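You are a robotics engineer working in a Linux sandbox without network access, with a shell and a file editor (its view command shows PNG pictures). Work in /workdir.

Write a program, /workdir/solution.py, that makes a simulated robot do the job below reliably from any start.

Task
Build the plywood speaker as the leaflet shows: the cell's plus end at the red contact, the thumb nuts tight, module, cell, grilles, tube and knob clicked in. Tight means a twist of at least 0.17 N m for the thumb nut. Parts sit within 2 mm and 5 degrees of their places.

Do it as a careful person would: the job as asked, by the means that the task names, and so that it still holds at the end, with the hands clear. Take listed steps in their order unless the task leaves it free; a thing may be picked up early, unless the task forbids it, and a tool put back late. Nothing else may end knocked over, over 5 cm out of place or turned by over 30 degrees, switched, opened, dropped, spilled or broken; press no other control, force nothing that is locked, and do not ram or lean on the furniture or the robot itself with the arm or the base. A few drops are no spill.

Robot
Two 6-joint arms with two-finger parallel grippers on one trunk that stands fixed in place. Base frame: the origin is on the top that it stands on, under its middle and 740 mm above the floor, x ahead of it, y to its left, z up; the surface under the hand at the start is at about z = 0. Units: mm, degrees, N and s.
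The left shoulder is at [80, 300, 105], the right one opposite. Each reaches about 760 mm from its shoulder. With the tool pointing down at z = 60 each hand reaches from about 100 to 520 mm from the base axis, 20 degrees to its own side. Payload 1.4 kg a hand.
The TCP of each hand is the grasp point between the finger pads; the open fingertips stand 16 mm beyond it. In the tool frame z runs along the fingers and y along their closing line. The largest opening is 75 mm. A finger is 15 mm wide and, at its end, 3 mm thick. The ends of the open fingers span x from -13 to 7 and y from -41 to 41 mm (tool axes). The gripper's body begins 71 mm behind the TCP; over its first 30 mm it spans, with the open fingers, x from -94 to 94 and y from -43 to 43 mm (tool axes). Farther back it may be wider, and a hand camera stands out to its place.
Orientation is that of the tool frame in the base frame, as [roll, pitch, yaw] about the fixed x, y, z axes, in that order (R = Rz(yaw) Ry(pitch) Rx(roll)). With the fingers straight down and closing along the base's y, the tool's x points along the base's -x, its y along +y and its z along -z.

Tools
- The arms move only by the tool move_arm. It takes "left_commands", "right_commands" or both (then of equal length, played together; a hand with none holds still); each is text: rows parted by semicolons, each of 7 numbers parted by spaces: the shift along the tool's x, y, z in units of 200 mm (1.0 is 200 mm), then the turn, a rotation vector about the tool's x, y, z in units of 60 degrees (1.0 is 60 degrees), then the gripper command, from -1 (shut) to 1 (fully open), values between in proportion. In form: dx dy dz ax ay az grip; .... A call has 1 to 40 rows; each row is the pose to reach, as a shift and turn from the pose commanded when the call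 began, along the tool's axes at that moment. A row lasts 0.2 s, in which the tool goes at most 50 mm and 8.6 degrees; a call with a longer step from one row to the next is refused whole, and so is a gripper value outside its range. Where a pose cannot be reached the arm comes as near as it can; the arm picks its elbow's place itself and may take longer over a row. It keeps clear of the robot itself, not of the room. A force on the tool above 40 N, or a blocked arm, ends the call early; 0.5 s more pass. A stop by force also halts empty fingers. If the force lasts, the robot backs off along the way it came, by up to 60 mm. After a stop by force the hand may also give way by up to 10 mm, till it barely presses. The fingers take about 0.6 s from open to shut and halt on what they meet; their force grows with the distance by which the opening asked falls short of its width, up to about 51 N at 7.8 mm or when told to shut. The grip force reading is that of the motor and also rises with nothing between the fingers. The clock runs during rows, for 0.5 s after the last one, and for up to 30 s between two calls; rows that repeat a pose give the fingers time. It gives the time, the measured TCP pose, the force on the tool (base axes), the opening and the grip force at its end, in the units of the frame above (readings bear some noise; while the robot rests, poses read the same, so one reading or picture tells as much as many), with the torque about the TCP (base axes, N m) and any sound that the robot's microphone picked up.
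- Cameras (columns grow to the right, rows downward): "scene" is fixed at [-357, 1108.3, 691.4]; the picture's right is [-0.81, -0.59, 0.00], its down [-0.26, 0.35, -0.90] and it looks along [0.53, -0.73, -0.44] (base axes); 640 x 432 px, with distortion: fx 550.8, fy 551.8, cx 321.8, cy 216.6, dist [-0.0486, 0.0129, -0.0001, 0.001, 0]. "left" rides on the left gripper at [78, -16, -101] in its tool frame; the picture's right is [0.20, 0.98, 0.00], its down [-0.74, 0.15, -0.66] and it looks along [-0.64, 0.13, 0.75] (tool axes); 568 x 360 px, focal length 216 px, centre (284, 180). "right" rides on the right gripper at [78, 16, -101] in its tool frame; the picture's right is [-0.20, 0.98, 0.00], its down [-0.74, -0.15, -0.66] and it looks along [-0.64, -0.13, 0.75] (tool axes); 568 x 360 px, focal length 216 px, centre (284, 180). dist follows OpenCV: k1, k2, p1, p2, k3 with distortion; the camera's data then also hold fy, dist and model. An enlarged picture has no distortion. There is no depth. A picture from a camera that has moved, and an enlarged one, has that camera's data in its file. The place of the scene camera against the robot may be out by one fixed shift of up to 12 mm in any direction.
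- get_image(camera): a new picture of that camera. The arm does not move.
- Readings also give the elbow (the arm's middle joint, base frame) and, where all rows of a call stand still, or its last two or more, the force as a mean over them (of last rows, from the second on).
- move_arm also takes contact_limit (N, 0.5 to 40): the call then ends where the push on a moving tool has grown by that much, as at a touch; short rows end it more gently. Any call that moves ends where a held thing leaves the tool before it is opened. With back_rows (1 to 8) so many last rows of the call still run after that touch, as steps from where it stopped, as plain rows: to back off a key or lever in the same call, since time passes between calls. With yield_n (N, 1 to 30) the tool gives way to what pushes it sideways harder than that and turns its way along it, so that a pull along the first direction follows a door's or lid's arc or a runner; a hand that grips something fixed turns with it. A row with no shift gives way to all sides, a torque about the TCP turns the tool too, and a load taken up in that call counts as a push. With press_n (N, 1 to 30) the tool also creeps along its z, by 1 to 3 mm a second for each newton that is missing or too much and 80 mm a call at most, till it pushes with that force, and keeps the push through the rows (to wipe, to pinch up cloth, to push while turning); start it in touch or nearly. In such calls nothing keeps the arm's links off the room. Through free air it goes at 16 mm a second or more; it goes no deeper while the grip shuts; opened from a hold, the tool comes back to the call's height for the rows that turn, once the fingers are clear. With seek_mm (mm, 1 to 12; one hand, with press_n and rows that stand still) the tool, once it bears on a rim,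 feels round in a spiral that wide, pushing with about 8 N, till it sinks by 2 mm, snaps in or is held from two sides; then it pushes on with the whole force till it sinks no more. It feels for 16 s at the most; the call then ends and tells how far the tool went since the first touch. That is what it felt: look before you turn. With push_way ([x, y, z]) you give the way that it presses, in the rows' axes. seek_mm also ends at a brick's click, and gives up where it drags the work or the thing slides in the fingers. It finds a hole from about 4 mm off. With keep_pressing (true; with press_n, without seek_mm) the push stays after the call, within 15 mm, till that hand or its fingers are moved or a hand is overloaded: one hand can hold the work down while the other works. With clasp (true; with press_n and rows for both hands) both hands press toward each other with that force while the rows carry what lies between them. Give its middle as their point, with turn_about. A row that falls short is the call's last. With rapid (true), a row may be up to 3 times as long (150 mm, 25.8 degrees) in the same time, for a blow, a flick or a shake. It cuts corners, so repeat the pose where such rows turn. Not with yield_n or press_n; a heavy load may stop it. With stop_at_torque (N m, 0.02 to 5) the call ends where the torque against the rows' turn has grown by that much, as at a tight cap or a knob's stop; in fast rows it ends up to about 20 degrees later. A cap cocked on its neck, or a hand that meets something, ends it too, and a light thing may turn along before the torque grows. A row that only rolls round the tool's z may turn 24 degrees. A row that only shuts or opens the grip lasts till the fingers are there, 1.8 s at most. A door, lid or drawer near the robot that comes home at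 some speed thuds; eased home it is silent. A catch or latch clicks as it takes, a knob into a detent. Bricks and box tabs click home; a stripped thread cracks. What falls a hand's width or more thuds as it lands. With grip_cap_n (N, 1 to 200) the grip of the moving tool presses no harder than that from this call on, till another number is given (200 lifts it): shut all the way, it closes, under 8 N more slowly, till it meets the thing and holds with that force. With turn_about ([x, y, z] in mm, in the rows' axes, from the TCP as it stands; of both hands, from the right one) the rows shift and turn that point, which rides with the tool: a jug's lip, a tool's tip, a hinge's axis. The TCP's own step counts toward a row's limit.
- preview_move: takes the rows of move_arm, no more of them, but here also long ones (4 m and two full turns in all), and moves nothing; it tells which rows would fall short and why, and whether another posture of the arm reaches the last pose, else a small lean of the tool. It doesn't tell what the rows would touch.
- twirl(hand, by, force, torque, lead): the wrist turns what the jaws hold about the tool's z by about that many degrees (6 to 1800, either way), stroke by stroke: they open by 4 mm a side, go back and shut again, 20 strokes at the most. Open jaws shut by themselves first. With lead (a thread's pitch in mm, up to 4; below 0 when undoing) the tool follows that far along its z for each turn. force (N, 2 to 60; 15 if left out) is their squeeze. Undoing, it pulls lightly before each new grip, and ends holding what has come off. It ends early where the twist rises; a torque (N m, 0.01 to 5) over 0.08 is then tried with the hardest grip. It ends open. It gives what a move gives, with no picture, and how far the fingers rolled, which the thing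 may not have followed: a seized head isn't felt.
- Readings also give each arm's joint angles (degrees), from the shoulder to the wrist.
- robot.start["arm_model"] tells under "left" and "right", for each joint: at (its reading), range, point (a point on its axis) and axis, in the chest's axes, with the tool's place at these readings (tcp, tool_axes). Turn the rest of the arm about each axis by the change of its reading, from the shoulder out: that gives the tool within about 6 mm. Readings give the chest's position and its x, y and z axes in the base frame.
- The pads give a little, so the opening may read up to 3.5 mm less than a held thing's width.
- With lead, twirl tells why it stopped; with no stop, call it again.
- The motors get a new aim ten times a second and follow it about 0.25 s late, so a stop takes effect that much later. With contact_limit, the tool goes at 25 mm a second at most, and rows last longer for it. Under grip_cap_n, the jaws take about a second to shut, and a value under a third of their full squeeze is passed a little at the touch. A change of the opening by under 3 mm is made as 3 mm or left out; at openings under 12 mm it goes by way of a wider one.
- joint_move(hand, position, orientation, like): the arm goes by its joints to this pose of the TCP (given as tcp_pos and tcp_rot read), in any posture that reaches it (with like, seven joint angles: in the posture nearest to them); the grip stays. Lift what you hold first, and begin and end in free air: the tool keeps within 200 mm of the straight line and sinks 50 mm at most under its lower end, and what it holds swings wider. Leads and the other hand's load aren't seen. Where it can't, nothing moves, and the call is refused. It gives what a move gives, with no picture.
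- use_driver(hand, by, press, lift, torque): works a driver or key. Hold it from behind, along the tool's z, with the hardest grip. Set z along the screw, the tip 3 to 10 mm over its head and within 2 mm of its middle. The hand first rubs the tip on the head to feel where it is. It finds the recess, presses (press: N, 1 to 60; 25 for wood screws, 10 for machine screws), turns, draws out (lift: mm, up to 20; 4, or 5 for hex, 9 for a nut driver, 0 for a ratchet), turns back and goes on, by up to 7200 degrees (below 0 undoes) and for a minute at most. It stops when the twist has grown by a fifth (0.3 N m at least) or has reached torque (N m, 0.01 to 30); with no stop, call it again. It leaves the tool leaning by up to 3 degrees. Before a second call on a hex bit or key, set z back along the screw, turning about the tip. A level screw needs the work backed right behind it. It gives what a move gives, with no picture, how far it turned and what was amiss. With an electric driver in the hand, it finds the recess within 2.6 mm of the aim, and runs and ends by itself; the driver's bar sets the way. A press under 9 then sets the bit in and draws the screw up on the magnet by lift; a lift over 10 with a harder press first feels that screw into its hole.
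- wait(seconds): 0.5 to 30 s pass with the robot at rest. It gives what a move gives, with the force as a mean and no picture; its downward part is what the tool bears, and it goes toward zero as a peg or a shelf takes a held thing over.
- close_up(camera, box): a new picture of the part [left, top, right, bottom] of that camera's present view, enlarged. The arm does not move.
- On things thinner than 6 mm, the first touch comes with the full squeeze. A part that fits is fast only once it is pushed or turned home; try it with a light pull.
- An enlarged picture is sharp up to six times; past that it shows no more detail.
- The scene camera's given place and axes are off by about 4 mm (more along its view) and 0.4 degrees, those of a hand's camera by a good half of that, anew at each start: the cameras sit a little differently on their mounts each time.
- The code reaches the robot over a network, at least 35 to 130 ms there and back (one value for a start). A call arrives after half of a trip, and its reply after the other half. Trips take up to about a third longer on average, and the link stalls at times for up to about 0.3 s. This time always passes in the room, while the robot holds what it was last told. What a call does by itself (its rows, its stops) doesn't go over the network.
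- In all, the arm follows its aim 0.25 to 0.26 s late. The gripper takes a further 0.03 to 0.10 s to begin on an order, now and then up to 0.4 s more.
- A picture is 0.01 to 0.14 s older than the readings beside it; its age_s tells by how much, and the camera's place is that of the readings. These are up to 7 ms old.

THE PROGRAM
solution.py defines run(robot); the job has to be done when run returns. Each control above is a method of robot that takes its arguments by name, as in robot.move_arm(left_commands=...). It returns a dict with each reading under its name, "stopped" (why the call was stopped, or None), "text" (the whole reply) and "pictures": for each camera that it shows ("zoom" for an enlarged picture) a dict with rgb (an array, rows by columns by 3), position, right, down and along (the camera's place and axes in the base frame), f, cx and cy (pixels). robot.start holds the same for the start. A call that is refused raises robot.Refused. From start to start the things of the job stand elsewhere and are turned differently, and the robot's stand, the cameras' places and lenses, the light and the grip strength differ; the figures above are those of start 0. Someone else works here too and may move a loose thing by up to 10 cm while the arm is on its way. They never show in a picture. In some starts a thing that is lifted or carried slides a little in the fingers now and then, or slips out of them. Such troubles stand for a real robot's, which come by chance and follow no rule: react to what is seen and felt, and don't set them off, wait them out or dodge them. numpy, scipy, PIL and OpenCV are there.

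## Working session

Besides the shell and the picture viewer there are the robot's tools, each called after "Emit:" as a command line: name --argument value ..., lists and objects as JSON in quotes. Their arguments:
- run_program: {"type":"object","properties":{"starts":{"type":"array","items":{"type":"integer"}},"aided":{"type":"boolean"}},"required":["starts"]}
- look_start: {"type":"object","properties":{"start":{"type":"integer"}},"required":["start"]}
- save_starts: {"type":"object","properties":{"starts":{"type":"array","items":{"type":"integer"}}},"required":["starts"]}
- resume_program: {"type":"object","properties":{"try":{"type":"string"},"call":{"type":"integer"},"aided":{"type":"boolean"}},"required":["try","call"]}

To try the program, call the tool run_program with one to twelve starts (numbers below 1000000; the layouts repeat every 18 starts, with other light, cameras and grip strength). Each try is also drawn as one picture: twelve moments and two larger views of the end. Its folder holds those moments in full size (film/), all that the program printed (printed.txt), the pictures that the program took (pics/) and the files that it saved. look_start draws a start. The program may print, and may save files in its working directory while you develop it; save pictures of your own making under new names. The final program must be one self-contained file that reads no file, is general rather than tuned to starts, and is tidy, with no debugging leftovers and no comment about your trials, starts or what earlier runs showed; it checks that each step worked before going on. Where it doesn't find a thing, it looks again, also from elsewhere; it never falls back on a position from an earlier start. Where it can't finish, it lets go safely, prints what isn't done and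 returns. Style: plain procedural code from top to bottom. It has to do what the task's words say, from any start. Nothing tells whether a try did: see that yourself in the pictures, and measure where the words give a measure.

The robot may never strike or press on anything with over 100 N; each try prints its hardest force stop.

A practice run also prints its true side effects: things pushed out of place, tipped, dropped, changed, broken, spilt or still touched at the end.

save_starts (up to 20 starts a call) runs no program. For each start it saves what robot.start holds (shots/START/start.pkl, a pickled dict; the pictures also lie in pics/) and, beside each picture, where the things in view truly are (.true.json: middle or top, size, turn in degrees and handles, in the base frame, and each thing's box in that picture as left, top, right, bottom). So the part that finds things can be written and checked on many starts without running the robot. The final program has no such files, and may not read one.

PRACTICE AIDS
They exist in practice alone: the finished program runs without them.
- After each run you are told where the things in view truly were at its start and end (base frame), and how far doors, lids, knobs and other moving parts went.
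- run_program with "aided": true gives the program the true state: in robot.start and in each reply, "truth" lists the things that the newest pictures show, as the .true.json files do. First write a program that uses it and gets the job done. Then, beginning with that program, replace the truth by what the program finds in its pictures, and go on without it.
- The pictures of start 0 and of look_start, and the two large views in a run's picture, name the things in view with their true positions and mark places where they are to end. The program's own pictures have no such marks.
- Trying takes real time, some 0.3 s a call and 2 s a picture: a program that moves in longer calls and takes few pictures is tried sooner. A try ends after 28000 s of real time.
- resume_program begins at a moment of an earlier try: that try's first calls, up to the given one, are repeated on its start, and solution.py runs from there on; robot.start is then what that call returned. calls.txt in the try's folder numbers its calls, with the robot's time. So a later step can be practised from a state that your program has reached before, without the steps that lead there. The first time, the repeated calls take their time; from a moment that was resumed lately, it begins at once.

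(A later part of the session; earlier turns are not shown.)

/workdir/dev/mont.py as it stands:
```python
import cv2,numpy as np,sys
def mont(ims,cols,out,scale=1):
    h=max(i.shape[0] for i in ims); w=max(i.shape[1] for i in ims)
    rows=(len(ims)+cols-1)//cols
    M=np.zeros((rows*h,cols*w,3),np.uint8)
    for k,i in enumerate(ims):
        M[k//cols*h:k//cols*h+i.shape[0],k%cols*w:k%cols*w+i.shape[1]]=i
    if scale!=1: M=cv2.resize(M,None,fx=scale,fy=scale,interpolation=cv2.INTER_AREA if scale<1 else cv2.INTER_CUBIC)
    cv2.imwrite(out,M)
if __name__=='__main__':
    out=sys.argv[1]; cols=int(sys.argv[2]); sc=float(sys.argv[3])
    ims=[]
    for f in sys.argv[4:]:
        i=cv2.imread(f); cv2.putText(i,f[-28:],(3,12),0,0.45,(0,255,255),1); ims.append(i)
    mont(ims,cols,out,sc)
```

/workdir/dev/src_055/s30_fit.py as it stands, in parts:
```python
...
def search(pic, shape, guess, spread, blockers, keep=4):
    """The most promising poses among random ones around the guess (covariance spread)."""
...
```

View /workdir/v/a.png

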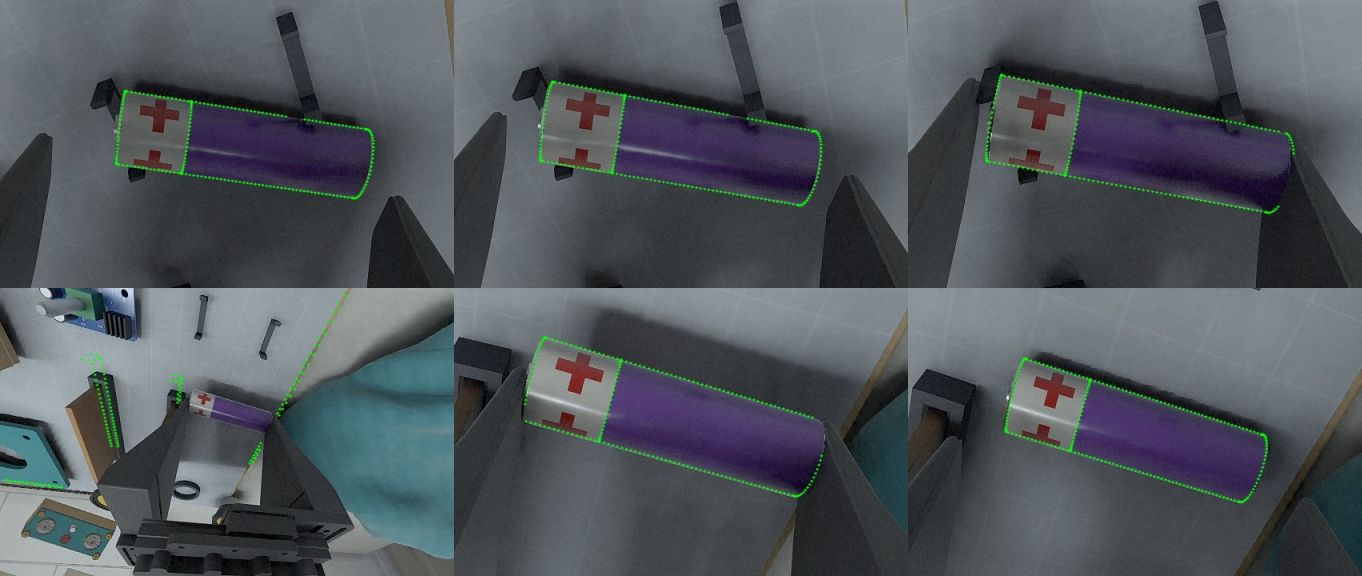

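```bash
cd /workdir && cat src/s70_plan.py; grep -n "def board_shape" -A32 src/s40_shapes.py; sed -n 1,75p src/s50_move.py
```

```text
# ---------------------------------------------------------------- choosing grips

def grips(points, lead, width, turns=(0,), tilts=(0, -15, 15, -30, 30), frame=np.eye(3), cost=0):
    """Tool poses in a thing's frame that have one of the points lead mm beyond the TCP."""
    return [SimpleNamespace(pose=pose(frame, point) @ tool((0, 0, 0), turn, tilt) @ shift(z=-lead), width=width,
                            cost=cost + abs(tilt) / 20 + norm(np.subtract(point, points[0])) / 10 * (len(points) > 2))
            for point in points for turn in turns for tilt in tilts]


STEEP = [side * tilt for tilt in (46, 56, 66, 90, 120, 135, 150, 178) for side in (-1, 1)]
SWAY = {"driver": (11, 22), "grille": (11, 22), "knob": (11, 22), "nut": (8, 16), "tube": (7, 14)}
GRIPS = {
    "cabinet": grips([(0, -49, -7), (0, 49, -7)], 9, 6, (0, 180), (0, -15, 15)),
    "cell": grips([(0, 0, 0), (0, 0, -20), (0, 0, 20)], 11, 18, (0, 180), (0, -8, 8, -16, 16, -30, 30), ry(-90))
    + grips([(0, 0, 0), (0, 0, -20), (0, 0, 20)], 13.2, 18, (0, 180), (0, -10, 10), ry(-90), cost=8)
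    + grips([(0, 0, 0)], 12, 65, (90, 270), (0,), ry(-90)),
    "module": grips([(-1.5, 0, 8.5)], 12.5, 12.8, (0,), (0, 15)) + grips([(1, 0, 8.5)], 12.5, 12.8, (180,), (0, -13, 15))
    + grips([(0, 0, 28)], 11, 6, range(0, 360, 45), (0, -15, 15), cost=9),
    "partition": grips([(0, 0, -8)], 10, 4, (90,))
    + [grip for end in (-1, 1) for lead, tilts in ((13.9, (0,)), (14.6, (-12, 12)))
       for grip in grips([(0, y * end, -22.85) for y in (36, 26, 16)], lead, 45.7, (90 * end,), tilts, ry(90))],
    "panel": grips([(0, -19.6, -2.5)], 13, 64.8, (0, 180), (0, -12, 12))
    + grips([(0, -19.6, -2.5)], 14.5, 64.8, (0, 180), (1,)),
    "nut": grips([(0, 0, -5)], 10, 21.6) + grips([(0, 0, -5)], 12, 21.6, tilts=STEEP[:10])
    + grips([(0, 0, -8)], 12, 21.6, tilts=STEEP[10:]),
    "driver": grips([(0, 0, -3)], 13.8, 52, tilts=(0,)) + grips([(0, 0, -3)], 9, 52, tilts=np.r_[-95:-19:15, 20:96:15])
    + grips([(0, 0, -28)], 11, 32, tilts=STEEP[6:]),
    "grille": grips([(0, 0, -5)], 12.5, 59, tilts=(0,)) + grips([(0, 0, -5)], 13.8, 59, tilts=(-18, 18)),
    "tube": grips([(0, 0, -3.5)], 15, 30, tilts=(0,)) + grips([(0, 0, -3.5)], 15.5, 30, tilts=(-15, 15))
    + grips([(0, 0, -3.5)], 12, 30, tilts=STEEP[:8]) + grips([(0, 0, -20)], 11, 22.4, tilts=STEEP[8:]),
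    "knob": grips([(0, 0, -7)], 11, 22) + grips([(0, 0, -7)], 12, 22, tilts=STEEP),
}


def alike(kind):
    """The turns about its own z that leave a thing as it was."""
    period = KINDS[kind][1] or (5 if kind == "cell" else 10)
    return np.array([pose(rz(a)) for a in range(0, 360, period)])


def best_pose(arm, solids, poses, gap, lift, shunned=()):
    """The cost and the best of these tool poses, each to be reached from lift mm above it."""
    q, above = joints_for(arm, poses), joints_for(arm, shift(z=lift) @ poses)
    margin = np.minimum(room(q), room(above))
    lean = np.degrees(np.arccos(np.clip(-poses[:, 2, 2], -1, 1)))
    costs = lean / 8 + np.maximum(16 - margin, 0) / 3 + np.abs(q[:, 5]) / 100
    costs += sum(6 * (norm(q - failed, axis=1) < 25) for failed in shunned)
    costs[(margin < 2.5) | (lean > 50)] = np.inf
    order, points, best = np.argsort(costs), hand_points(gap), (np.inf, None)
    line_of_sight = np.linspace([6, 0, 2], arm.mount[:3, 3], 14)
    for batch in np.array_split(order, len(order) // 6 + 1):
        if costs[batch[0]] >= best[0]:
            break
        totals = costs[batch] + np.maximum(6 - clearances(solids, shift(z=6) @ poses[batch], points, 8), 0)
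        totals[clearances(solids, poses[batch], points, 8) < -0.5] = np.inf
        totals += np.clip(6 - clearances(solids, poses[batch], line_of_sight, 8, 0), 0, 7)
        own = np.array([min(own_gap(arm.hand, joints[k], points) for joints in (q, above)) for k in batch])
        totals += np.where(own < 1, np.inf, np.maximum(15 - own, 0) ** 2 / 12)
        if totals.min() < best[0]:
            best = (totals.min(), poses[batch[totals.argmin()]])
    return best


def ways_to_grip(w, thing, places, lift, keys=None):
    """For each hand and grip that suit the thing at one of these poses: the cost and the tool's pose."""
    solids, ways = obstacles(w, [thing]), {}
    poses = (np.array(places)[:, None] @ alike(thing.kind)).reshape(-1, 4, 4)
    for hand, k in keys or itertools.product(SIDE, range(len(GRIPS[thing.kind]))):
        grip = GRIPS[thing.kind][k]
        cost, T = best_pose(w.arms[hand], solids, poses @ grip.pose, grip.width + 4, lift, thing.shunned)
        if cost < np.inf:
            ways[hand, k] = (cost + grip.cost, T)
    return ways


def way_to_put(w, thing, places, lift):
    """The cost, and the pose to give the thing in the hand, for putting it at one of these poses."""
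    arm = w.arms[thing.frame]
    poses = (np.array(places)[:, None] @ alike(thing.kind)).reshape(-1, 4, 4) @ inv(thing.pose)
    cost, T = best_pose(arm, obstacles(w), poses, arm.gap + 7, lift, thing.shunned)
    return cost, None if T is None else T @ thing.pose


def free_gap(solids, kind, T):
    """How far a thing at pose T stays from all that stands higher than the mat."""
    shape = SHAPES[kind]
    points = np.vstack([shape["points"][::2]] + shape["corners"])
    placed = apply(T, points)
    lowest = placed[:, 2].min()
    points = np.vstack([placed, np.c_[placed[:, :2], np.full(len(placed), lowest + 3)]]) - T[:3, 3]
    tall = [solid for solid in solids if solid[1][2] > lowest + 3]
    return clearances(tall, shift(*T[:3, 3])[None], points, 30, 0)[0]


def resting_places(w, thing, near, rest):
    """Free spots on the mat where the thing may be set down between two grips, the nearest first."""
    board, solids = w.marks["board"].pose, obstacles(w, [thing])
    tilt, height = rest
    if thing.kind == "cabinet":
        spots, yaws, least = np.mgrid[-130:-89:20, -80:81:20], range(0, 360, 15), 8
    else:
        spots, yaws, least = np.mgrid[-120:121:30, -315:316:35], range(0, 360, 45) if tilt or KINDS[thing.kind][1] else (0,), 16
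    spots = sorted(spots.reshape(2, -1).T, key=lambda spot: norm(apply(board, [*spot, 0])[:2] - near[:2]))
    for x, y in spots:
        for yaw in yaws:
            T = board @ pose(tipped(thing.kind, yaw, tilt), (x, y, height))
            if free_gap(solids, thing.kind, T) > least:
                yield T


def swayed(kind, T):
    """Poses near T from which the thing settles to T when it is let go."""
    corners, tilts = np.vstack(SHAPES[kind]["corners"]), SWAY.get(kind, ())
    poses = [pose(rz(a) @ ry(tilt) @ rz(-a) @ T[:3, :3], T[:3, 3]) for a in range(0, 360, 30) for tilt in tilts]
    poses += [T @ pose(ry(30))] if kind in ("driver", "tube") and abs(T[2, 2]) < 0.5 else []
    return [T] + [shift(z=apply(T, corners)[:, 2].min() - apply(U, corners)[:, 2].min()) @ U for U in poses]


def plans_by_a_stop(w, thing, takes, puts, near):
    """Plans that set the thing down upright on its way, to be taken anew as its place needs it."""
    plans = []
    for stop in itertools.islice(resting_places(w, thing, near, mat_rests(thing.kind)[0]), 150):
        second = min([way[0] + puts[key][0] for key, way in ways_to_grip(w, thing, [stop], 12, puts).items()], default=0)
        if second:
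            stops = swayed(thing.kind, stop)
            plans += [(takes[key][0] + way[0] + second + 10, key, stops)
                      for key, way in ways_to_grip(w, thing, stops, 12, takes).items()]
        if len({id(plan[2]) for plan in plans}) > 11:
            break
    return plans


def plans_to_better(w, thing, takes, rest):
    """Plans that only get the thing to this way of resting, at a spot where it is easier to take."""
    here, plans = pose_of(w, thing), []
    near = np.array([300, np.clip(here[1, 3], -200, 200)])
    for stop in itertools.islice(resting_places(w, thing, near, rest), 0, 330, 3):
        ways = ways_to_grip(w, thing, swayed(thing.kind, stop), 12, takes) if norm(stop - here) > 15 else {}
        onward = ways_to_grip(w, thing, [stop], 12) if ways else {}
        rest_of_way = min([way[0] + 20 * GRIPS[thing.kind][key[1]].cost for key, way in onward.items()], default=999)
        plans += [(takes[key][0] + way[0] + rest_of_way, key, swayed(thing.kind, stop)) for key, way in ways.items()]
        if len({id(plan[2]) for plan in plans}) > 11:
            break
    return plans


def plan_move(w, thing, goals, lift):
    """The hand, grip and tool pose for taking a thing, and the poses of a stop on its way if it needs one."""
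    here = pose_of(w, thing)
    takes = ways_to_grip(w, thing, [here], 12)
    puts = ways_to_grip(w, thing, goals, lift)
    if not takes:
        raise Gone(thing)
    if not puts:
        raise Trouble(f"no grip reaches the {thing.kind}'s place")
    plans = [(takes[key][0] + puts[key][0], key, None) for key in takes if key in puts]
    if thing.kind == "partition":
        plans = plans or [(way[0], key, None) for key, way in takes.items()]
    elif min([plan[0] for plan in plans], default=np.inf) > 14:
        plans += plans_by_a_stop(w, thing, takes, puts, (here[:3, 3] + goals[0][:3, 3]) / 2)
    for rest in sorted(mat_rests(thing.kind)):
        if not plans and rest[0] < angle_between(here[:3, 2], [0, 0, 1]) + 15:
            plans = plans_to_better(w, thing, takes, rest)
    if not plans:
        raise Trouble(f"no way to take the {thing.kind} to its place")
    cost, key, stops = min(plans, key=lambda plan: plan[0])
    return SimpleNamespace(hand=key[0], grip=GRIPS[thing.kind][key[1]], tool=takes[key][1], stops=stops, cost=cost)
93:def board_shape():
94-    """The project board with its fixed holders; origin in the middle of the mat, x away from the robot."""
95-    s = new_shape()
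96-    add_box(s, (-160, 160), (-360, 360), (-11, -1), edges=False)
97-    add_rectangle(s, -156, 156, -356, 356, 0, 5)
98-    add_rectangle(s, -159.7, 159.7, -359.3, 359.3, -1, 7)
99-    for y in (200, 260):
100-        add_box(s, (-50, 50), (y - 6.4, y + 6.4), (0, 11), step=4)
101-    for y in (200, 285):
102-        add_round(s, 0, 21, 7.4, 21, 108, y, 3)
103-        add_circle(s, 108, y, 7.4, 21, 3)
104-        add_circle(s, 108, y, 7.4, 16.6, 3)
105-    for y in (275, 315):
106-        for xs, height in (((-121, -99), 2), ((-121.5, -119), 11), ((-101, -98.5), 11)):
107-            add_box(s, xs, (y - 2.5, y + 2.5), (0, height), edges=False)
108-    for x, y in ((-115, -200), (-115, -255), (-60, -200), (-60, -255)):
109-        add_round(s, 0, 2.2, 5, 1.5, x, y, outline=False)
110-    add_box(s, (-126, -94), (181, 229), (0, 8), edges=False)
111-    add_box(s, (-4.3, 24.3), (-219.3, -190.7), (0, 9.4), step=4)
112-    return s
113-
114-
115-def fingers_shape(gap):
116-    """The fingers, and the rail that they run on, in the tool's frame."""
117-    s = new_shape()
118-    for side in (-1, 1):
119-        inner, outer, back = (np.array(line) * [1, side, 1] + [0, side * gap / 2, 0] for line in FINGER_LINES)
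120-        for line in (inner, outer, back):
121-            add_line(s, line[0], line[1], 1.5)
122-            add_line(s, line[1], line[2], 2)
123-        add_line(s, inner[0], outer[0], 0.6)
124-        add_line(s, inner[0], back[0], 1.5)
125-        add_solid(s, [line[k] for line in (inner, outer, back) for k in (0, 1)])
# ---------------------------------------------------------------- room for the hand

PULSE_GAIN = np.array([0.42, 0.6, 0.65, 0.48, 0.38, 0.52])
PULSE_SCATTER = np.array([0.06, 0.1, 0.12, 0.11, 0.05, 0.1])


def surroundings_shape():
    """The table, the arms' feet and the camera pole."""
    s = new_shape()
    add_box(s, (-400, 1000), (-1000, 1000), (-200, 0), edges=False)
    add_round(s, 0, 55, 500, 45)
    for hand in SIDE:
        add_round(s, 0, 40, 140, 40, *shoulder(hand)[:2])
    return s


def beside_board_shape():
    """Space kept free round the board, for the leaflet that leans behind it and for what lies at its ends."""
    s = new_shape()
    add_solid(s, [(x, y, z) for x, z in ((192, -11), (360, 250), (400, -11)) for y in (-230, 200)])
    heap = np.array([(10, 366), (-55, 366), (-150, 410), (-215, 480), (-215, 660), (75, 660), (75, 440)])
    add_solid(s, [(*(size * (point - [-50, 540]) + [-50, 540]), z) for point in heap for size, z in ((1, -11), (1, 25), (0.7, 100))])
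    add_box(s, (-120, 185), (-660, -378), (-11, 28), edges=False)
    return s


def unseen_shape():
    s = new_shape()
    add_box(s, (100, 700), (-700, 700), (0, 100), edges=False)
    return s


def round_studs_shape():
    """Space kept free round the cabinet's studs, which are thinner than the hand's points lie apart."""
    s = new_shape()
    for a, b in CORNERS:
        add_round(s, 0, 9.5, 13, 9.5, 123 * a, 40 * b)
    return s


SURROUNDINGS, BESIDE_BOARD, UNSEEN, ROUND_STUDS = surroundings_shape(), beside_board_shape(), unseen_shape(), round_studs_shape()


def obstacles(w, without=()):
    """The convex solids that stand about, as bounds and planes in the base frame."""
    placed = [(SURROUNDINGS, np.eye(4))]
    placed += [(BESIDE_BOARD, w.marks["board"].pose)] if w.surveyed else [(UNSEEN, np.eye(4))]
    things = [thing for thing in w.things if thing.frame not in SIDE and not any(thing is other for other in without)]
    placed += [(SHAPES[thing.kind], pose_of(w, thing)) for thing in things]
    placed += [(ROUND_STUDS, thing.pose) for thing in things if thing.kind == "speaker"]
    solids = []
    for shape, T in placed:
        for planes, corners in zip(shape["solids"], shape["corners"]):
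            corners = apply(T, corners)
            solids.append((corners.min(0), corners.max(0), planes @ inv(T)))
    return solids


def hand_points(gap):
    """Points all over the gripper and its camera, in the tool's frame."""
    points = []
    for z in (16, 13, 10, 6, 2, -3, -8, -14, -20, -27, -35, -44):
        back = np.interp(-z, [-16, 6, 27, 45], [-4.5, -22.9, -49, -66])
        thick = np.interp(-z, [-16, 11.1, 44], [2.9, 7.7, 20.8])
        for part in np.linspace(0, 1, int((7 - back) / 7) + 2):
            outside = thick + part * (min(thick, 5) - thick)
            points += [(7 + part * (back - 7), side * (gap / 2 + y), z) for side in (-1, 1) for y in (0, outside)]
    points += [(x, y, -52) for x in np.linspace(-98, 14, 9) for y in np.linspace(-62, 62, 9)]
    points += [(x, y, z) for x in (-92, 14) for y in (-62, 0, 62) for z in (-75, -100)]
    points += [(x, y, z) for x in (-76, -12) for y in (-25, 25) for z in (-130, -170, -200)]
    points += [(x, y, z) for x in (45, 80, 106) for y in (-30, 0, 30) for z in (-94, -125)]
    return np.array(points, float)


def clearances(solids, poses, points, cap=25.0, doubt=0.04):
```

```bash
cd /workdir; python3 - <<'E'
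import glob,re,collections
D=collections.defaultdict(list)
for f in glob.glob('runs/0[4-5]*/log.txt'):
    L=open(f).read().split('\n'); kind=None
    for i,l in enumerate(L):
        m=re.search(r'PLAN (\w+)',l)
        if m: kind=m.group(1); first=True
        m=re.search(r'open_to 0 gap ([\d.]+) force (\d+)',l)
        if m and kind and first:
            first=False
            nxt=' '.join(L[i+1:i+9]); ok='held (' in nxt
            D[kind].append((float(m.group(1)),ok,f.split('/')[1]))
for k,v in D.items():
    c=collections.Counter((round(g*2)/2,ok) for g,ok,_ in v)
    print(k,len(v),' '.join(f"{g}{'' if ok else '!'}x{n}" for (g,ok),n in sorted(c.items())))
E
grep -v "fit#" runs/056_start190/log.txt | sed -n '/===== cell/,$p' | cut -c1-260 | head -50; sed -n 75,330p src/s50_move.py
```

```text
nut 235 20.0x15 20.5!x1 20.5x167 21.0x51 22.0!x1
cabinet 84 5.5x32 6.0x52
partition 73 3.0x71 3.5x1 44.5x1
cell 76 16.5x46 17.0x22 20.5!x1 21.0!x1 64.0x5 67.5x1
module 56 4.5x5 11.5x2 12.0x45 12.5x2 17.5!x2
panel 73 0.0!x2 63.5x12 64.0!x1 64.0x30 64.5x22 65.0x5 65.5x1
driver 206 30.5x68 31.0!x2 31.0x3 46.5!x1 50.0x41 50.5x59 51.0x32
grille 95 57.0x32 57.5x45 58.0x18
knob 56 20.0x6 20.5x34 21.0x16
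tube 222 21.0x1 28.0x102 28.5x63 29.0x56
[73] ===== cell t=99 wall 316
[73] PLAN cell (143 336 21) left cost 17.8 lean 26 stop None t=99
[74] travel left (160.1 355.3 63.7) q (-14 -12 134 76 110 50) miss (-0.1 0.1 -0.2 0.4 0.2 0.1)
[77] settle True tol 1.5 (0.3 0.2 0.6) (-0.0 -0.0 0.0)
[86] settle False tol 0.8 (-3.4 -1.1 3.0) (-0.3 0.6 -0.1)
[86] TRACE goal (-14 -11 141 68 110 51) (-0.1 -0.0 -0.3 1.5 -0.0 0.1) (0.1 1.2 -0.9 1.7 -0.0 0.1) (-0.1 0.1 -0.4 1.4 -0.0 0.0) (0.1 1.2 -0.9 1.7 -0.0 0.1) (0.4 -0.1 -0.3 1.4 0.1 0.0) (0.0 0.4 -0.6 1.5 -0.1 -0.2) (0.0 -0.5 -0.1 1.3 -0.1 -0.1)
[86] PRINT trouble: the fingers do not get to the cell
[88] PLAN cell (144 335 21) left cost 23.2 lean 26 stop None t=133
[89] travel left (163.3 355.9 61.9) q (-15 -12 134 76 110 50) miss (-0.4 0.3 -0.0 -0.6 0.1 -0.5)
[93] settle True tol 1.5 (-0.4 0.5 -0.3) (-0.0 -0.2 -0.2)
[102] settle False tol 0.8 (-2.7 0.2 3.1) (0.0 0.6 -0.4)
[102] TRACE goal (-14 -11 141 68 110 51) (-0.0 -0.4 -0.3 1.1 0.2 -0.3) (-0.1 0.5 -0.6 1.3 0.2 -0.3) (-0.1 -0.6 -0.2 1.1 0.2 -0.2) (0.1 0.8 -0.8 1.5 0.2 0.0) (0.1 -0.5 -0.2 1.2 0.2 -0.1) (-0.4 0.4 -0.6 1.3 -0.1 -0.3) (0.0 -0.4 -0.2 1.1 0.3 -0.3)
[102] PRINT trouble: the fingers do not get to the cell
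[104] PLAN cell (143 336 21) left cost 27.7 lean 12 stop None t=157
[105] travel left (167.4 357.9 62.0) q (-25 -24 138 69 101 38) miss (0.1 0.2 0.4 -0.6 -0.3 0.3)
[108] settle True tol 1.5 (0.5 0.2 -1.7) (0.5 -0.3 0.2)
[118] settle False tol 0.8 (-0.8 -1.0 0.1) (-0.4 0.4 0.0)
[119] open_to 0 gap 16.9 force 54
[121] held (18.3 -0.1 8.7) z (-0.991 0.007 0.131) gap 16.9
[122] travel left (208.3 13.0 75.4) q (68 10 104 54 94 -27) miss (-0.1 -0.0 -0.1 -0.7 -0.3 -0.0)
[124]  held (18.3 -0.3 8.7) z (-0.990 0.004 0.142) gap 16.9
[124] watch (2.99 0.09 28.36)(-0.2 -0.2 -0.0)
[132] settle True tol 0.5 (0.0 -0.2 0.5) (-0.1 0.2 0.1)
[134]  held (18.3 -0.4 8.7) z (-0.990 0.007 0.141) gap 16.9
[134] watch (0.33 -0.63 19.10)(-0.0 -0.5 0.2)
[135] settle True tol 0.5 (-0.3 0.3 -0.5) (0.3 0.2 -0.5)
[137]  held (18.3 -0.4 8.7) z (-0.990 0.006 0.140) gap 16.9
[137] watch (0.00 -0.13 17.66)(-0.0 -0.1 -0.6)
[141] settle True tol 0.5 (-0.2 0.3 -0.4) (0.1 0.3 -0.4)
[143]  held (18.3 -0.4 8.7) z (-0.990 0.006 0.140) gap 16.9
[143] watch (0.29 -0.34 17.99)(-0.2 -0.3 -0.5)
[144]  dip 5.0 (207.9 16.0 61.8) (-0.2 0.2 0.1)
[145]  sink (1.5) (207.0 17.2 56.0) F (0.7 -1.1 2.5) clicks 0
[146]  sink (1.5) (207.1 17.1 55.7) F (-1.0 -0.1 7.2) clicks 0
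[147]  shake (0.7 3.0) (206.7 16.9 56.0) F (-1.0 0.6 2.0) clicks 0
[148]  sink (1.5) (207.3 17.2 55.7) F (-2.8 -0.1 6.6) clicks 0
[149]  shake (1.2 3.0) (206.2 17.3 55.7) F (-0.6 0.1 2.8) clicks 0
[150]  sink (1.5) (207.0 17.2 55.1) F (-1.5 0.1 12.3) clicks 0
[153]   held (18.2 -0.5 8.7) z (-0.990 0.006 0.138) gap 16.6
[153]  watch (-1.04 -2.03 9.23)(0.1 -0.4 0.4)
[153] lower_in True
[154] push (6.0) (205.5 17.0 56.0) F (0.8 0.0 4.1) clicks 0
[155] push (12.0) (204.5 17.1 55.1) F (0.5 1.2 10.8) clicks 0
[156] push (2.0) (205.7 16.5 56.3) F (0.0 0.6 3.0) clicks 0
[158] open_to 36 gap 35.6 force 0
[162]  travel left (209.4 31.8 101.6) q (63 16 91 73 88 -30) miss (-0.1 -0.5 0.4 -0.2 0.1 -0.3)
[165]  open_to 0 gap 0.0 force 42
[168]  settle True tol 0.6 (-0.4 -0.5 0.2) (-0.3 -0.4 1.7)
[169]  dip 5 (208.9 31.1 68.7) (0.3 1.3 1.8)
[170]  push (6.0) (208.8 30.8 68.4) F (-0.4 -1.0 4.0) clicks 0
def clearances(solids, poses, points, cap=25.0, doubt=0.04):
    """For each tool pose, how far the points stay from the solids, less an allowance for their lever."""
    placed = (points @ poses[:, :3, :3].transpose(0, 2, 1) + poses[:, None, :3, 3]).reshape(-1, 3)
    gaps = np.full(len(placed), cap + 10.0)
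    low, high = placed.min(0) - cap, placed.max(0) + cap
    for first, last, planes in solids:
        if (first < high).all() and (last > low).all():
            near = np.flatnonzero(placed[:, 2] < last[2] + cap)
            near = near[((placed[near, :2] > first[:2] - cap) & (placed[near, :2] < last[:2] + cap)).all(1)]
            gaps[near] = np.minimum(gaps[near], (placed[near] @ planes[:, :3].T + planes[:, 3]).max(1, initial=-99))
    allowance = doubt * np.maximum(norm(points, axis=1) - 25, 0)
    return np.minimum((gaps.reshape(len(poses), -1) - allowance).min(1), cap)


def own_gap(hand, q, points):
    """How far the hand stays from both arms' feet and shoulders, its own upper arm and the other arm when parked."""
    T, (x, y, z) = forward(hand, q), shoulder(hand)
    body, camera = apply(T, points[points[:, 0] < 40]), apply(T, [78, -21 * SIDE[hand], -105])
    by_foot, doubt = np.abs(np.c_[body[:, 0] - x, np.abs(body[:, 1]) - abs(y), body[:, 2]]), 8 * (body[:, 1] * y < 0)
    swing = rz(-SIDE[hand] * q[0])
    upper, to_camera = swing @ ry(q[1])[:, 2], camera - [x, y, z] - swing @ [20, 0, 0]
    both = np.vstack([body, camera])
    return min(((by_foot - [37, 95, 73]).max(1) - doubt).min(),
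               (np.maximum(np.hypot(by_foot[:, 0], by_foot[:, 1]) - 60, body[:, 2] - 130) - doubt).min(),
               max(math.hypot(camera[0] - x, camera[1] - y) - 75, camera[2] - 144),
               norm(to_camera - upper * np.clip(to_camera @ upper, 0, UPPER_ARM)) - 59,
               np.maximum(SIDE[hand] * both[:, 1] + 255, both[:, 0] - 380).min())


def carried_points(arm):
    points = hand_points(arm.gap)
    if arm.held is None:
        return points
    shape = SHAPES[arm.held.kind]
    return np.vstack([points, apply(arm.held.pose, np.vstack([shape["points"][::3]] + shape["corners"]))])


# ---------------------------------------------------------------- moving

def send(w, hand, aims, **options):
    """Play joint aims as rows of move_arm. Returns the reason of a stop, or None."""
    arm, steps, stride = w.arms[hand], [], 3 if options.get("rapid") else 1
    for before, aim in zip([arm.aim] + aims, aims):
        move = to_vector(inv(forward(hand, before)) @ forward(hand, aim))
        n = int(max(norm(move[:3]) / 46, norm(move[3:]) / 8.2) / stride) + 1
        steps += [np.clip(before + (aim - before) * (k + 1) / n, LOWEST + 0.3, HIGHEST - 0.3) for k in range(n)]
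    while steps:
        rows, start, turn = [], inv(forward(hand, arm.aim)), np.zeros(3)
        while steps and len(rows) < 40 and norm(turn) < 240:
            arm.aim = steps.pop(0)
            move = to_vector(start @ forward(hand, arm.aim))
            turn = move[3:] * (1 - 360 / norm(move[3:])) if norm(move[3:] - turn) > 180 else move[3:]
            rows.append(np.r_[move[:3] / 200, turn / 60, arm.grip])
        text = "; ".join(" ".join(f"{value:.6f}" for value in row) for row in rows)
        reading = take_reading(w, call(w, "move_arm", **{hand + "_commands": text}, **options))
        if reading["stopped"] or "out of reach" in reading["text"]:
            arm.aim, arm.sure = arm.q, False
            return reading["stopped"] or fallen_short(w, hand, aims[-1])
    return None


def fallen_short(w, hand, goal):
    """Rows that graze the room which the robot keeps round itself do no harm if the tool ends near its goal."""
    off = to_vector(inv(forward(hand, goal)) @ forward(hand, w.arms[hand].q))
    try:
        resync(w, hand)
    except Trouble as refusal:
        return str(refusal)
    return None if norm(off[:3]) < 10 and norm(off[3:]) < 5 else "the arm cannot get there"


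def at_rest(arm, q):
    """The aim at which the joints have no urge to leave q."""
    return q + (arm.drag[0] - arm.drag[1]) / 2


def resync(w, hand):
    """After a stop the commanded pose is not known: command it anew, in free air."""
    arm = w.arms[hand]
    arm.aim = np.clip(at_rest(arm, arm.q), LOWEST + 0.3, HIGHEST - 0.3)
    T = forward(hand, arm.aim)
    angles = Rotation.from_matrix(T[:3, :3]).as_euler("xyz", degrees=True)
    take_reading(w, call(w, "joint_move", hand=hand, position=T[:3, 3].tolist(), orientation=angles.tolist(),
                         like=np.insert(arm.q, 2, 0).tolist()))
    arm.sure = True


def eased(n):
    """So many shares of a way that starts and ends softly."""
    speeds = np.minimum(np.minimum(np.arange(n) + 0.6, n - 0.7 - np.arange(n)), 1.8)
    return np.cumsum(speeds) / speeds.sum()


def follow(w, hand, path, extra=0.0, **options):
    """Go through these joint angles, one a row, leading each joint by its friction."""
    arm, aims, trend = w.arms[hand], [], np.zeros(6)
    first, play = arm.q, arm.play
    for step, q in zip(np.diff([first] + path, axis=0), path):
        trend = np.clip(trend + step / 0.3, -1, 1)
        aims.append(at_rest(arm, q) + trend * arm.drag.mean(0) + extra)
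    stopped = send(w, hand, aims + [aims[-1], aims[-1], at_rest(arm, path[-1])], **options)
    if stopped:
        return stopped
    short = path[-1] - arm.q
    for step in np.diff([first + short] + path, axis=0):
        play = np.clip(play + step / BACKLASH, -1, 1)
    arm.play = play
    for j in np.flatnonzero((np.abs(path[-1] - path[max(len(path) - 5, 0)]) > 0.8) & arm.sure & (not options)):
        arm.drag[int(trend[j] < 0), j] += 0.3 * np.clip(short[j] * trend[j], -0.6, 0.6)
    return None


def glide(w, hand, way, pace=36.0):
    """Go softly to each of these joint angles in turn."""
    path, way = [], [np.clip(q, LOWEST + 1, HIGHEST - 1) for q in way]
    for a, b in zip([w.arms[hand].q] + way, way):
        length = norm(np.diff([forward(hand, a + (b - a) * part)[:3, 3] for part in (0, 0.5, 1)], axis=0), axis=1).sum()
        turn = max(np.abs(b - a).max(), norm(to_vector(inv(forward(hand, a)) @ forward(hand, b))[3:]))
        path += [a + (b - a) * part for part in eased(int(max(length / pace, turn / 7)) + 3)]
    stopped = follow(w, hand, path)
    if stopped:
        raise Trouble(stopped)


def straight(w, hand, T, pace=25.0):
    """Move the tool along a straight line to its true pose T."""
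    arm = w.arms[hand]
    goal = joints_for(arm, T)
    if room(goal) < 0.5:
        raise Trouble("out of reach")
    glide(w, hand, [goal], pace)


def raised(arm, q, height):
    """Joint angles with the tool so much higher: straight up while that can be, then by the shoulder.

    Close to the arm's own foot the way slants outward."""
    lifts, T, points = np.linspace(0, height, 12), forward(arm.hand, q), hand_points(arm.gap)
    outward = T[:2, 3] - shoulder(arm.hand)[:2]
    for slant in (0, 0.25, 0.5) if height > 17 and norm(outward) < 170 else (0,):
        ways = inverse(arm.hand, np.array([shift(*(outward / norm(outward) * slant * z), z) for z in lifts]) @ T)
        if own_gap(arm.hand, ways[-1], points) > 10:
            break
    k = int(np.cumprod(room(ways[1:]) > min(2, room(q))).sum())
    reach = norm(forward(arm.hand, ways[k])[:2, 3] - shoulder(arm.hand)[:2]) - 20
    return ways[k] - [0, math.degrees((height - lifts[k]) / max(reach, 150)), 0, 0, 0, 0]


def rise(w, hand, height, pace=25.0):
    arm = w.arms[hand]
    glide(w, hand, [raised(arm, arm.q, height)], pace)
    if not arm.sure:
        resync(w, hand)


def way_to(w, hand, goal):
    """How much room the best way to these joint angles lacks, and its corners.

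    It leads up and over whatever stands between; where that is not enough it also swings out from the robot."""
    arm, solids = w.arms[hand], obstacles(w)
    points, levels = carried_points(arm), [true_tool(arm, q)[2, 3] for q in (arm.q, goal)]
    choices = []
    for out in (0, 40, 80, 120):
        for level in np.arange(min(levels), max(levels) + 150, 14):
            a, b = (raised(arm, q, level - z) if level > z + 3 else q for q, z in zip((arm.q, goal), levels))
            corners = [a] + [joints_for(arm, shift(x=out) @ true_tool(arm, q)) for q in (a, b) if out] + [b]
            way = np.vstack([np.linspace(p, q, int(np.abs(q - p).max() / 2.5) + 3) for p, q in zip(corners, corners[1:])])
            if out and room(way).min() < 2:
                continue
            gaps = clearances(solids, np.array([true_tool(arm, q) for q in way]), points)
            own = [own_gap(hand, q, points) for q in way]
            needed = min(16, 2 + 0.25 * norm(true_tool(arm, a)[:2, 3] - true_tool(arm, b)[:2, 3]) + 0.2 * abs(a[5] - b[5]))
            lack = max(needed - gaps.min(), 0) + 0.2 * max(min(own[0], own[-1], 8) - min(own), 0)
            choices.append((lack, [q for q in corners if q is not arm.q and q is not goal] + [goal]))
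            if lack == 0:
                break
        best = min(choices, key=lambda choice: choice[0])
        if best[0] < 8:
            break
    return best


def travel(w, hand, goal):
    """Go to these joint angles; fingers that are to open on the way first rise till they have room for it."""
    arm = w.arms[hand]
    if not arm.sure:
        resync(w, hand)
    grip, gaps = arm.grip, np.arange(arm.gap + 4, (arm.grip + 1) * 37.5, 8)
    if any(clearances(obstacles(w), true_tool(arm)[None], hand_points(gap))[0] < 2 for gap in gaps):
        arm.grip = arm.gap / 37.5 - 1
        rise(w, hand, 36)
        arm.grip = grip
    glide(w, hand, way_to(w, hand, goal)[1], 38 if arm.held is None else 30)


def settle(w, hand, T, tolerance, point=(0, 0, 10), levers=(0.6, 0.6, 0.5)):
    """Bring a point of the tool to where it is at pose T, by short pulses on the joints that do most good.

    The levers say how many mm of error a degree about each base axis is worth."""
    arm = w.arms[hand]
    J = jacobian(hand, arm.q)
    J[:3] += np.cross(np.radians(J[3:].T), T[:3, :3] @ point).T
    J *= np.array([1, 1, 0.6, *levers])[:, None] / tolerance
    misses = []
    for _ in range(12):
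        miss = J @ (joints_for(arm, T) - arm.q)
        misses.append(norm(miss))
        if misses[-1] < 1 or len(misses) > 5 and min(misses[-5:]) > 0.9 * min(misses[:-5]) and misses[-1] < 1.3 * min(misses):
            break
        choices = []
        for used in itertools.product((False, True), repeat=6):
            want = np.linalg.solve((J * used).T @ (J * used) + 0.05 * np.eye(6), (J * used).T @ miss)
            choices.append((norm(miss - J @ want) ** 2 + 0.5 * norm(J * used * PULSE_SCATTER) ** 2, want))
        want = min(choices[1:], key=lambda choice: choice[0])[1]
        way, before = np.sign(want), arm.q
        want = want - arm.errors[PLAY] * (way - arm.play) * np.abs(way)
        if np.abs(want).max() > 1.5:
            straight(w, hand, T)
            continue
        kick = 1.5 * way * np.where(way > 0, *arm.drag) + want / PULSE_GAIN
        stopped = send(w, hand, [np.where(way, before + kick, at_rest(arm, before)), at_rest(arm, before + want)])
        if stopped:
            raise Trouble(stopped)
        for j in np.flatnonzero(way):
            short = (want[j] - arm.q[j] + before[j]) * way[j] / PULSE_GAIN[j] / 1.5
            arm.drag[int(way[j] < 0), j] += 0.5 * np.clip(short, -0.4, 0.4)
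        arm.drag = np.clip(arm.drag, DRAG - 0.7, DRAG + 0.9)
    return misses[-1] < 1


def open_to(w, hand, gap, **options):
    """Set the fingers' opening, the arm holding still."""
    arm = w.arms[hand]
    arm.grip = float(np.clip(gap / 37.5 - 1, -1, 1))
    return send(w, hand, [arm.aim] * 2, **options)
```

```bash
cd /workdir && grep -n "joint_move\|refus" runs/055_start190/calls.txt | tr '\n' ';'; echo; cat dev/qs.py; grep -n "def own_gap" -B3 -A32 src/s20_arm.py src/s50_move.py | cut -d- -f3- | head -60
```

```text
1:1 0.8 s joint_move;28:28 22.3 s joint_move;473:473 695.3 s joint_move;483:483 709.1 s joint_move;554:554 818.1 s joint_move;557:557 821.8 s joint_move;574:574 849.2 s joint_move;591:591 873.3 s joint_move;607:607 896.2 s joint_move;622:622 918.8 s joint_move;641:641 945.9 s joint_move;644:644 948.6 s joint_move;667:667 985.0 s joint_move;670:670 988.8 s joint_move;693:693 1025.1 s joint_move;702:702 1037.0 s joint_move;717:717 1066.6 s joint_move;735:735 1098.3 s joint_move;743:743 1108.8 s joint_move;751:751 1119.3 s joint_move;758:758 1128.2 s joint_move;767:767 1139.4 s joint_move;782:782 1161.4 s joint_move;787:787 1167.0 s joint_move;924:924 1403.1 s joint_move;930:930 1410.5 s joint_move;1057:1057 1619.8 s joint_move;1064:1064 1629.8 s joint_move;1081:1081 1660.2 s joint_move;1088:1088 1667.1 s joint_move;
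import sys,glob,json,os; sys.path.insert(0,'/workdir/dev')
from lib import *
import pickle
w,_=pickle.load(open('/workdir/runs/052_start139/state_10.pkl','rb'))
run,a,b=sys.argv[1],int(sys.argv[2]),int(sys.argv[3])
for p in sorted(glob.glob(f'/workdir/runs/{run}/pics/*.json'),key=lambda p:int(os.path.basename(p).split('_')[0])):
    n,cam=os.path.basename(p)[:-5].split('_')[:2]
    if cam in SIDE and a<=int(n)<=b:
        d=json.load(open(p)); T=picture_pose(d)@inv(w.arms[cam].mount); q=inverse(cam,T)
        print(n,cam,np.round(T[:3,3]),np.round(q),'own %.0f'%own_gap(cam,q,hand_points(36)))
    return np.minimum((gaps.reshape(len(poses), -1) - allowance).min(1), cap)


src/s50_move.py:89:def own_gap(hand, q, points):
    """How far the hand stays from both arms' feet and shoulders, its own upper arm and the other arm when parked."""
    T, (x, y, z) = forward(hand, q), shoulder(hand)
    body, camera = apply(T, points[points[:, 0] < 40]), apply(T, [78, -21 * SIDE[hand], -105])
    by_foot, doubt = np.abs(np.c_[body[:, 0] - x, np.abs(body[:, 1]) - abs(y), body[:, 2]]), 8 * (body[:, 1] * y < 0)
    swing = rz(-SIDE[hand] * q[0])
    upper, to_camera = swing @ ry(q[1])[:, 2], camera - [x, y, z] - swing @ [20, 0, 0]
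    both = np.vstack([body, camera])
    return min(((by_foot - [37, 95, 73]).max(1) - doubt).min(),
               (np.maximum(np.hypot(by_foot[:, 0], by_foot[:, 1]) - 60, body[:, 2] - 130) - doubt).min(),
               max(math.hypot(camera[0] - x, camera[1] - y) - 75, camera[2] - 144),
               norm(to_camera - upper * np.clip(to_camera @ upper, 0, UPPER_ARM)) - 59,
               np.maximum(SIDE[hand] * both[:, 1] + 255, both[:, 0] - 380).min())


def carried_points(arm):
    points = hand_points(arm.gap)
    if arm.held is None:
        return points
    shape = SHAPES[arm.held.kind]
    return np.vstack([points, apply(arm.held.pose, np.vstack([shape["points"][::3]] + shape["corners"]))])


# ---------------------------------------------------------------- moving

def send(w, hand, aims, **options):
    """Play joint aims as rows of move_arm. Returns the reason of a stop, or None."""
    arm, steps, stride = w.arms[hand], [], 3 if options.get("rapid") else 1
    for before, aim in zip([arm.aim] + aims, aims):
        move = to_vector(inv(forward(hand, before)) @ forward(hand, aim))
        n = int(max(norm(move[:3]) / 46, norm(move[3:]) / 8.2) / stride) + 1
        steps += [np.clip(before + (aim - before) * (k + 1) / n, LOWEST + 0.3, HIGHEST - 0.3) for k in range(n)]
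    while steps:
```

```bash
cd /workdir && export OMP_NUM_THREADS=1 && python3 dev/qs.py 055_start190 490 700; sed -n '495,660p' runs/055_start190/calls.txt | awk '{printf "%s:%s:%s ", $1,$2,substr($4,1,5)}'; ls runs/055_start190/film
```

```text
491 left [147. 155.  98.] [ 42. -25. 131.  76.  88. 102.] own 27
498 left [146. 154.  98.] [ 43. -25. 130.  76.  88. 103.] own 28
506 left [146. 155.  98.] [ 42. -25. 130.  76.  88. 101.] own 29
517 left [145. 150.  95.] [ 43. -24. 131.  76.  87. 104.] own 28
542 left [ 229. -175.   65.] [  79.   52.   47.   79.  103. -103.] own 15
548 left [ 229. -177.   47.] [  79.   52.   50.   75.  103. -103.] own 15
561 left [228. 158. 117.] [ 16. -12. 122.  72.  73.  83.] own 88
565 left [228. 157. 108.] [ 16. -13. 125.  69.  73.  83.] own 83
570 left [228. 156. 102.] [ 16. -12. 125.  69.  73.  83.] own 80
575 left [230. 156. 128.] [ 16. -12. 120.  74.  73.  83.] own 90
579 right [192. -87. 118.] [ 53.   4. 102.  74.  91.  32.] own 96
586 left [230. 156. 133.] [ 37.  -0. 103.  78.  88.   5.] own 75
591 left [226. 156. 101.] [ 28. -13. 122.  72.  88. 101.] own 80
607 right [194. -86. 118.] [ 53.   4. 102.  74.  91.  32.] own 97
613 left [228. 158. 132.] [ 37.  -1. 104.  78.  88.   5.] own 74
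618 left [226. 155. 100.] [ 28. -13. 122.  72.  87. 100.] own 81
625 left [225. 153.  99.] [ 28. -13. 123.  72.  86. 103.] own 78
642 left [227. 154.  98.] [ 28. -13. 122.  72.  87. 101.] own 78
659 left [226. 154.  98.] [ 28. -13. 123.  72.  87. 103.] own 78
674 left [227. 154.  99.] [ 28. -13. 122.  72.  87. 100.] own 79
495:723.8:move_ 496:725.8:move_ 497:730.0:move_ 498:737.3:move_ 499:737.4:get_i 500:737.8:close 501:740.1:move_ 502:741.1:move_ 503:742.1:move_ 504:743.0:move_ 505:743.1:get_i 506:743.6:close 507:745.7:move_ 508:746.7:move_ 509:747.7:move_ 510:748.6:move_ 511:749.6:move_ 512:750.8:move_ 513:752.5:move_ 514:752.6:close 515:761.7:move_ 516:767.5:move_ 517:767.5:get_i 518:768.0:close 519:770.1:move_ 520:771.1:move_ 521:771.1:get_i 522:771.5:close 523:773.1:move_ 524:774.5:move_ 525:775.4:move_ 526:775.5:get_i 527:775.9:close 528:777.0:move_ 529:778.2:move_ 530:780.2:move_ 531:780.2:get_i 532:780.6:close 533:786.0:move_ 534:789.6:move_ 535:789.7:get_i 536:791.8:move_ 537:792.9:move_ 538:794.3:move_ 539:795.9:move_ 540:799.8:move_ 541:799.9:get_i 542:800.2:close 543:802.7:move_ 544:803.7:move_ 545:806.5:move_ 546:806.5:get_i 547:807.0:close 548:809.1:move_ 549:810.3:move_ 550:813.1:move_ 551:814.3:move_ 552:815.3:move_ 553:817.3:move_ 554:818.1:joint 555:819.0:move_ 556:821.0:move_ 557:821.8:joint 558:826.0:move_ 559:827.7:move_ 560:827.8:get_i 561:830.0:move_ 562:831.3:move_ 563:832.9:move_ 564:836.8:move_ 565:836.9:get_i 566:837.2:close 567:839.6:move_ 568:840.6:move_ 569:843.4:move_ 570:843.5:get_i 571:843.9:close 572:845.6:move_ 573:848.4:move_ 574:849.2:joint 575:850.4:move_ 576:853.8:move_ 577:853.8:get_i 578:854.3:close 579:855.8:move_ 580:856.8:move_ 581:857.8:move_ 582:858.9:move_ 583:860.4:move_ 584:861.5:move_ 585:862.9:move_ 586:864.0:move_ 587:865.2:move_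 588:866.4:move_ 589:867.3:move_ 590:872.5:move_ 591:873.3:joint 592:874.5:move_ 593:877.9:move_ 594:877.9:get_i 595:878.4:close 596:879.9:move_ 597:880.8:move_ 598:882.0:move_ 599:883.4:move_ 600:884.6:move_ 601:885.9:move_ 602:887.1:move_ 603:888.3:move_ 604:889.4:move_ 605:890.4:move_ 606:895.4:move_ 607:896.2:joint 608:897.4:move_ 609:900.8:move_ 610:900.8:get_i 611:901.2:close 612:902.6:move_ 613:903.8:move_ 614:905.2:move_ 615:906.4:move_ 616:907.5:move_ 617:908.9:move_ 618:910.0:move_ 619:911.2:move_ 620:912.2:move_ 621:918.0:move_ 622:918.8:joint 623:919.9:move_ 624:923.3:move_ 625:923.4:get_i 626:923.9:close 627:925.3:move_ 628:926.2:move_ 629:927.4:move_ 630:928.8:move_ 631:930.0:move_ 632:931.1:move_ 633:932.3:move_ 634:933.4:move_ 635:934.6:move_ 636:935.5:move_ 637:941.0:move_ 638:942.2:move_ 639:943.2:move_ 640:945.2:move_ 641:945.9:joint 642:946.9:move_ 643:947.9:move_ 644:948.6:joint 645:949.7:move_ 646:951.6:move_ 647:956.2:move_ 648:958.2:move_ 649:958.2:get_i 650:960.4:move_ 651:961.8:move_ 652:963.4:move_ 653:967.2:move_ 654:967.3:get_i 655:967.6:close 656:970.1:move_ 657:971.3:move_ 658:974.1:move_ 659:974.1:get_i 660:974.5:close 00_0s.png
01_78s.png
02_127s.png
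03_228s.png
04_320s.png
05_490s.png
06_678s.png
07_980s.png
08_1153s.png
09_1420s.png
10_1659s.png
11_2016s.png
```

```bash
cd /workdir && export OMP_NUM_THREADS=1 && for d in runs/053_start* runs/055_start*; do echo -n "$(basename $d) $(grep -c joint_move $d/calls.txt); "; done; echo; grep -h "out of reach" runs/04[29]*/log.txt runs/05[0-4]*/log.txt | cut -c1-330 | sed 's/^\[[0-9]*\] *//' | sort | uniq -c | sort -rn | head -8; python3 dev/qs.py 055_start190 700 860; python3 dev/mont.py v/b.png 2 1.0 runs/055_start190/film/07*.png runs/055_start190/film/08*.png
```

```text
053_start142 16; 053_start143 12; 053_start144 13; 053_start145 14; 053_start146 16; 053_start147 12; 053_start148 10; 053_start149 20; 053_start150 10; 053_start151 10; 055_start181 18; 055_start182 10; 055_start183 10; 055_start184 10; 055_start185 14; 055_start186 16; 055_start187 13; 055_start188 11; 055_start189 21; 055_start190 30; 
      2 ! move_arm None ["left hand out of reach, approached as far as the arm can: row 1 (row 1: the arm would meet the robot's body; short by 17.0 mm and 1.0 degrees)"] 
      1 PRINT trouble: out of reach
      1 ! move_arm None ["right hand out of reach, approached as far as the arm can: row 3 (row 3: the arm would meet the robot's body; short by 4.0 mm and 0.0 degrees)"] 
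      1 ! move_arm None ["right hand out of reach, approached as far as the arm can: row 24 (row 24: the arm would meet the robot's body; short by 16.0 mm and 1.0 degrees)"] 
      1 ! move_arm None ["left hand out of reach, approached as far as the arm can: row 3 (row 3: the arm would meet the robot's body; short by 4.0 mm and 0.0 degrees)"] 
      1 ! move_arm None ["left hand out of reach, approached as far as the arm can: row 2 (row 2: the arm would meet the robot's body; short by 11.0 mm and 1.0 degrees)"] 
      1 ! move_arm None ["left hand out of reach, approached as far as the arm can: row 2 (row 2: the arm would meet the robot's body; short by 10.0 mm and 1.0 degrees)"] 
      1 ! move_arm None ["left hand out of reach, approached as far as the arm can: row 2 (row 2: the arm would meet the robot's body; short by 10.0 mm and 0.0 degrees)"] 
701 right [195. -86. 117.] [ 53.   4. 102.  74.  91.  32.] own 97
706 left [230. 159. 131.] [ 37.  -1. 104.  78.  88.   5.] own 74
711 left [228. 154.  98.] [ 28. -12. 122.  71.  87. 100.] own 78
730 right [195. -86. 118.] [ 53.   4. 102.  74.  91.  32.] own 97
735 left [230. 158. 130.] [ 37.  -0. 104.  77.  88.   5.] own 74
740 left [226. 155.  97.] [ 28. -13. 123.  71.  87. 100.] own 77
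749 left [233. 154.  95.] [ 49.  -5. 116.  70.  88. -65.] own 77
759 left [231. 154.  95.] [ 49.  -5. 116.  70.  88. -62.] own 76
766 left [226. 154.  97.] [ 29. -12. 122.  71.  88.  99.] own 77
774 left [231. 155.  95.] [ 49.  -5. 116.  70.  88. -61.] own 76
783 left [226. 155.  95.] [ 28. -12. 122.  71.  88.  95.] own 75
793 left [231. 156.  95.] [ 49.  -5. 116.  70.  89. -63.] own 76
801 left [232. 153.  94.] [ 49.  -5. 116.  70.  88. -66.] own 76
809 left [232. 155.  93.] [ 49.  -5. 116.  70.  88. -64.] own 75
816 left [232. 153.  93.] [ 49.  -5. 117.  69.  88. -64.] own 74
825 left [232. 154.  94.] [ 49.  -5. 116.  70.  88. -62.] own 75
832 left [227. 155.  94.] [ 28. -11. 122.  71.  88.  95.] own 75
842 left [228. 155.  95.] [ 28. -12. 123.  71.  88. 100.] own 76
```

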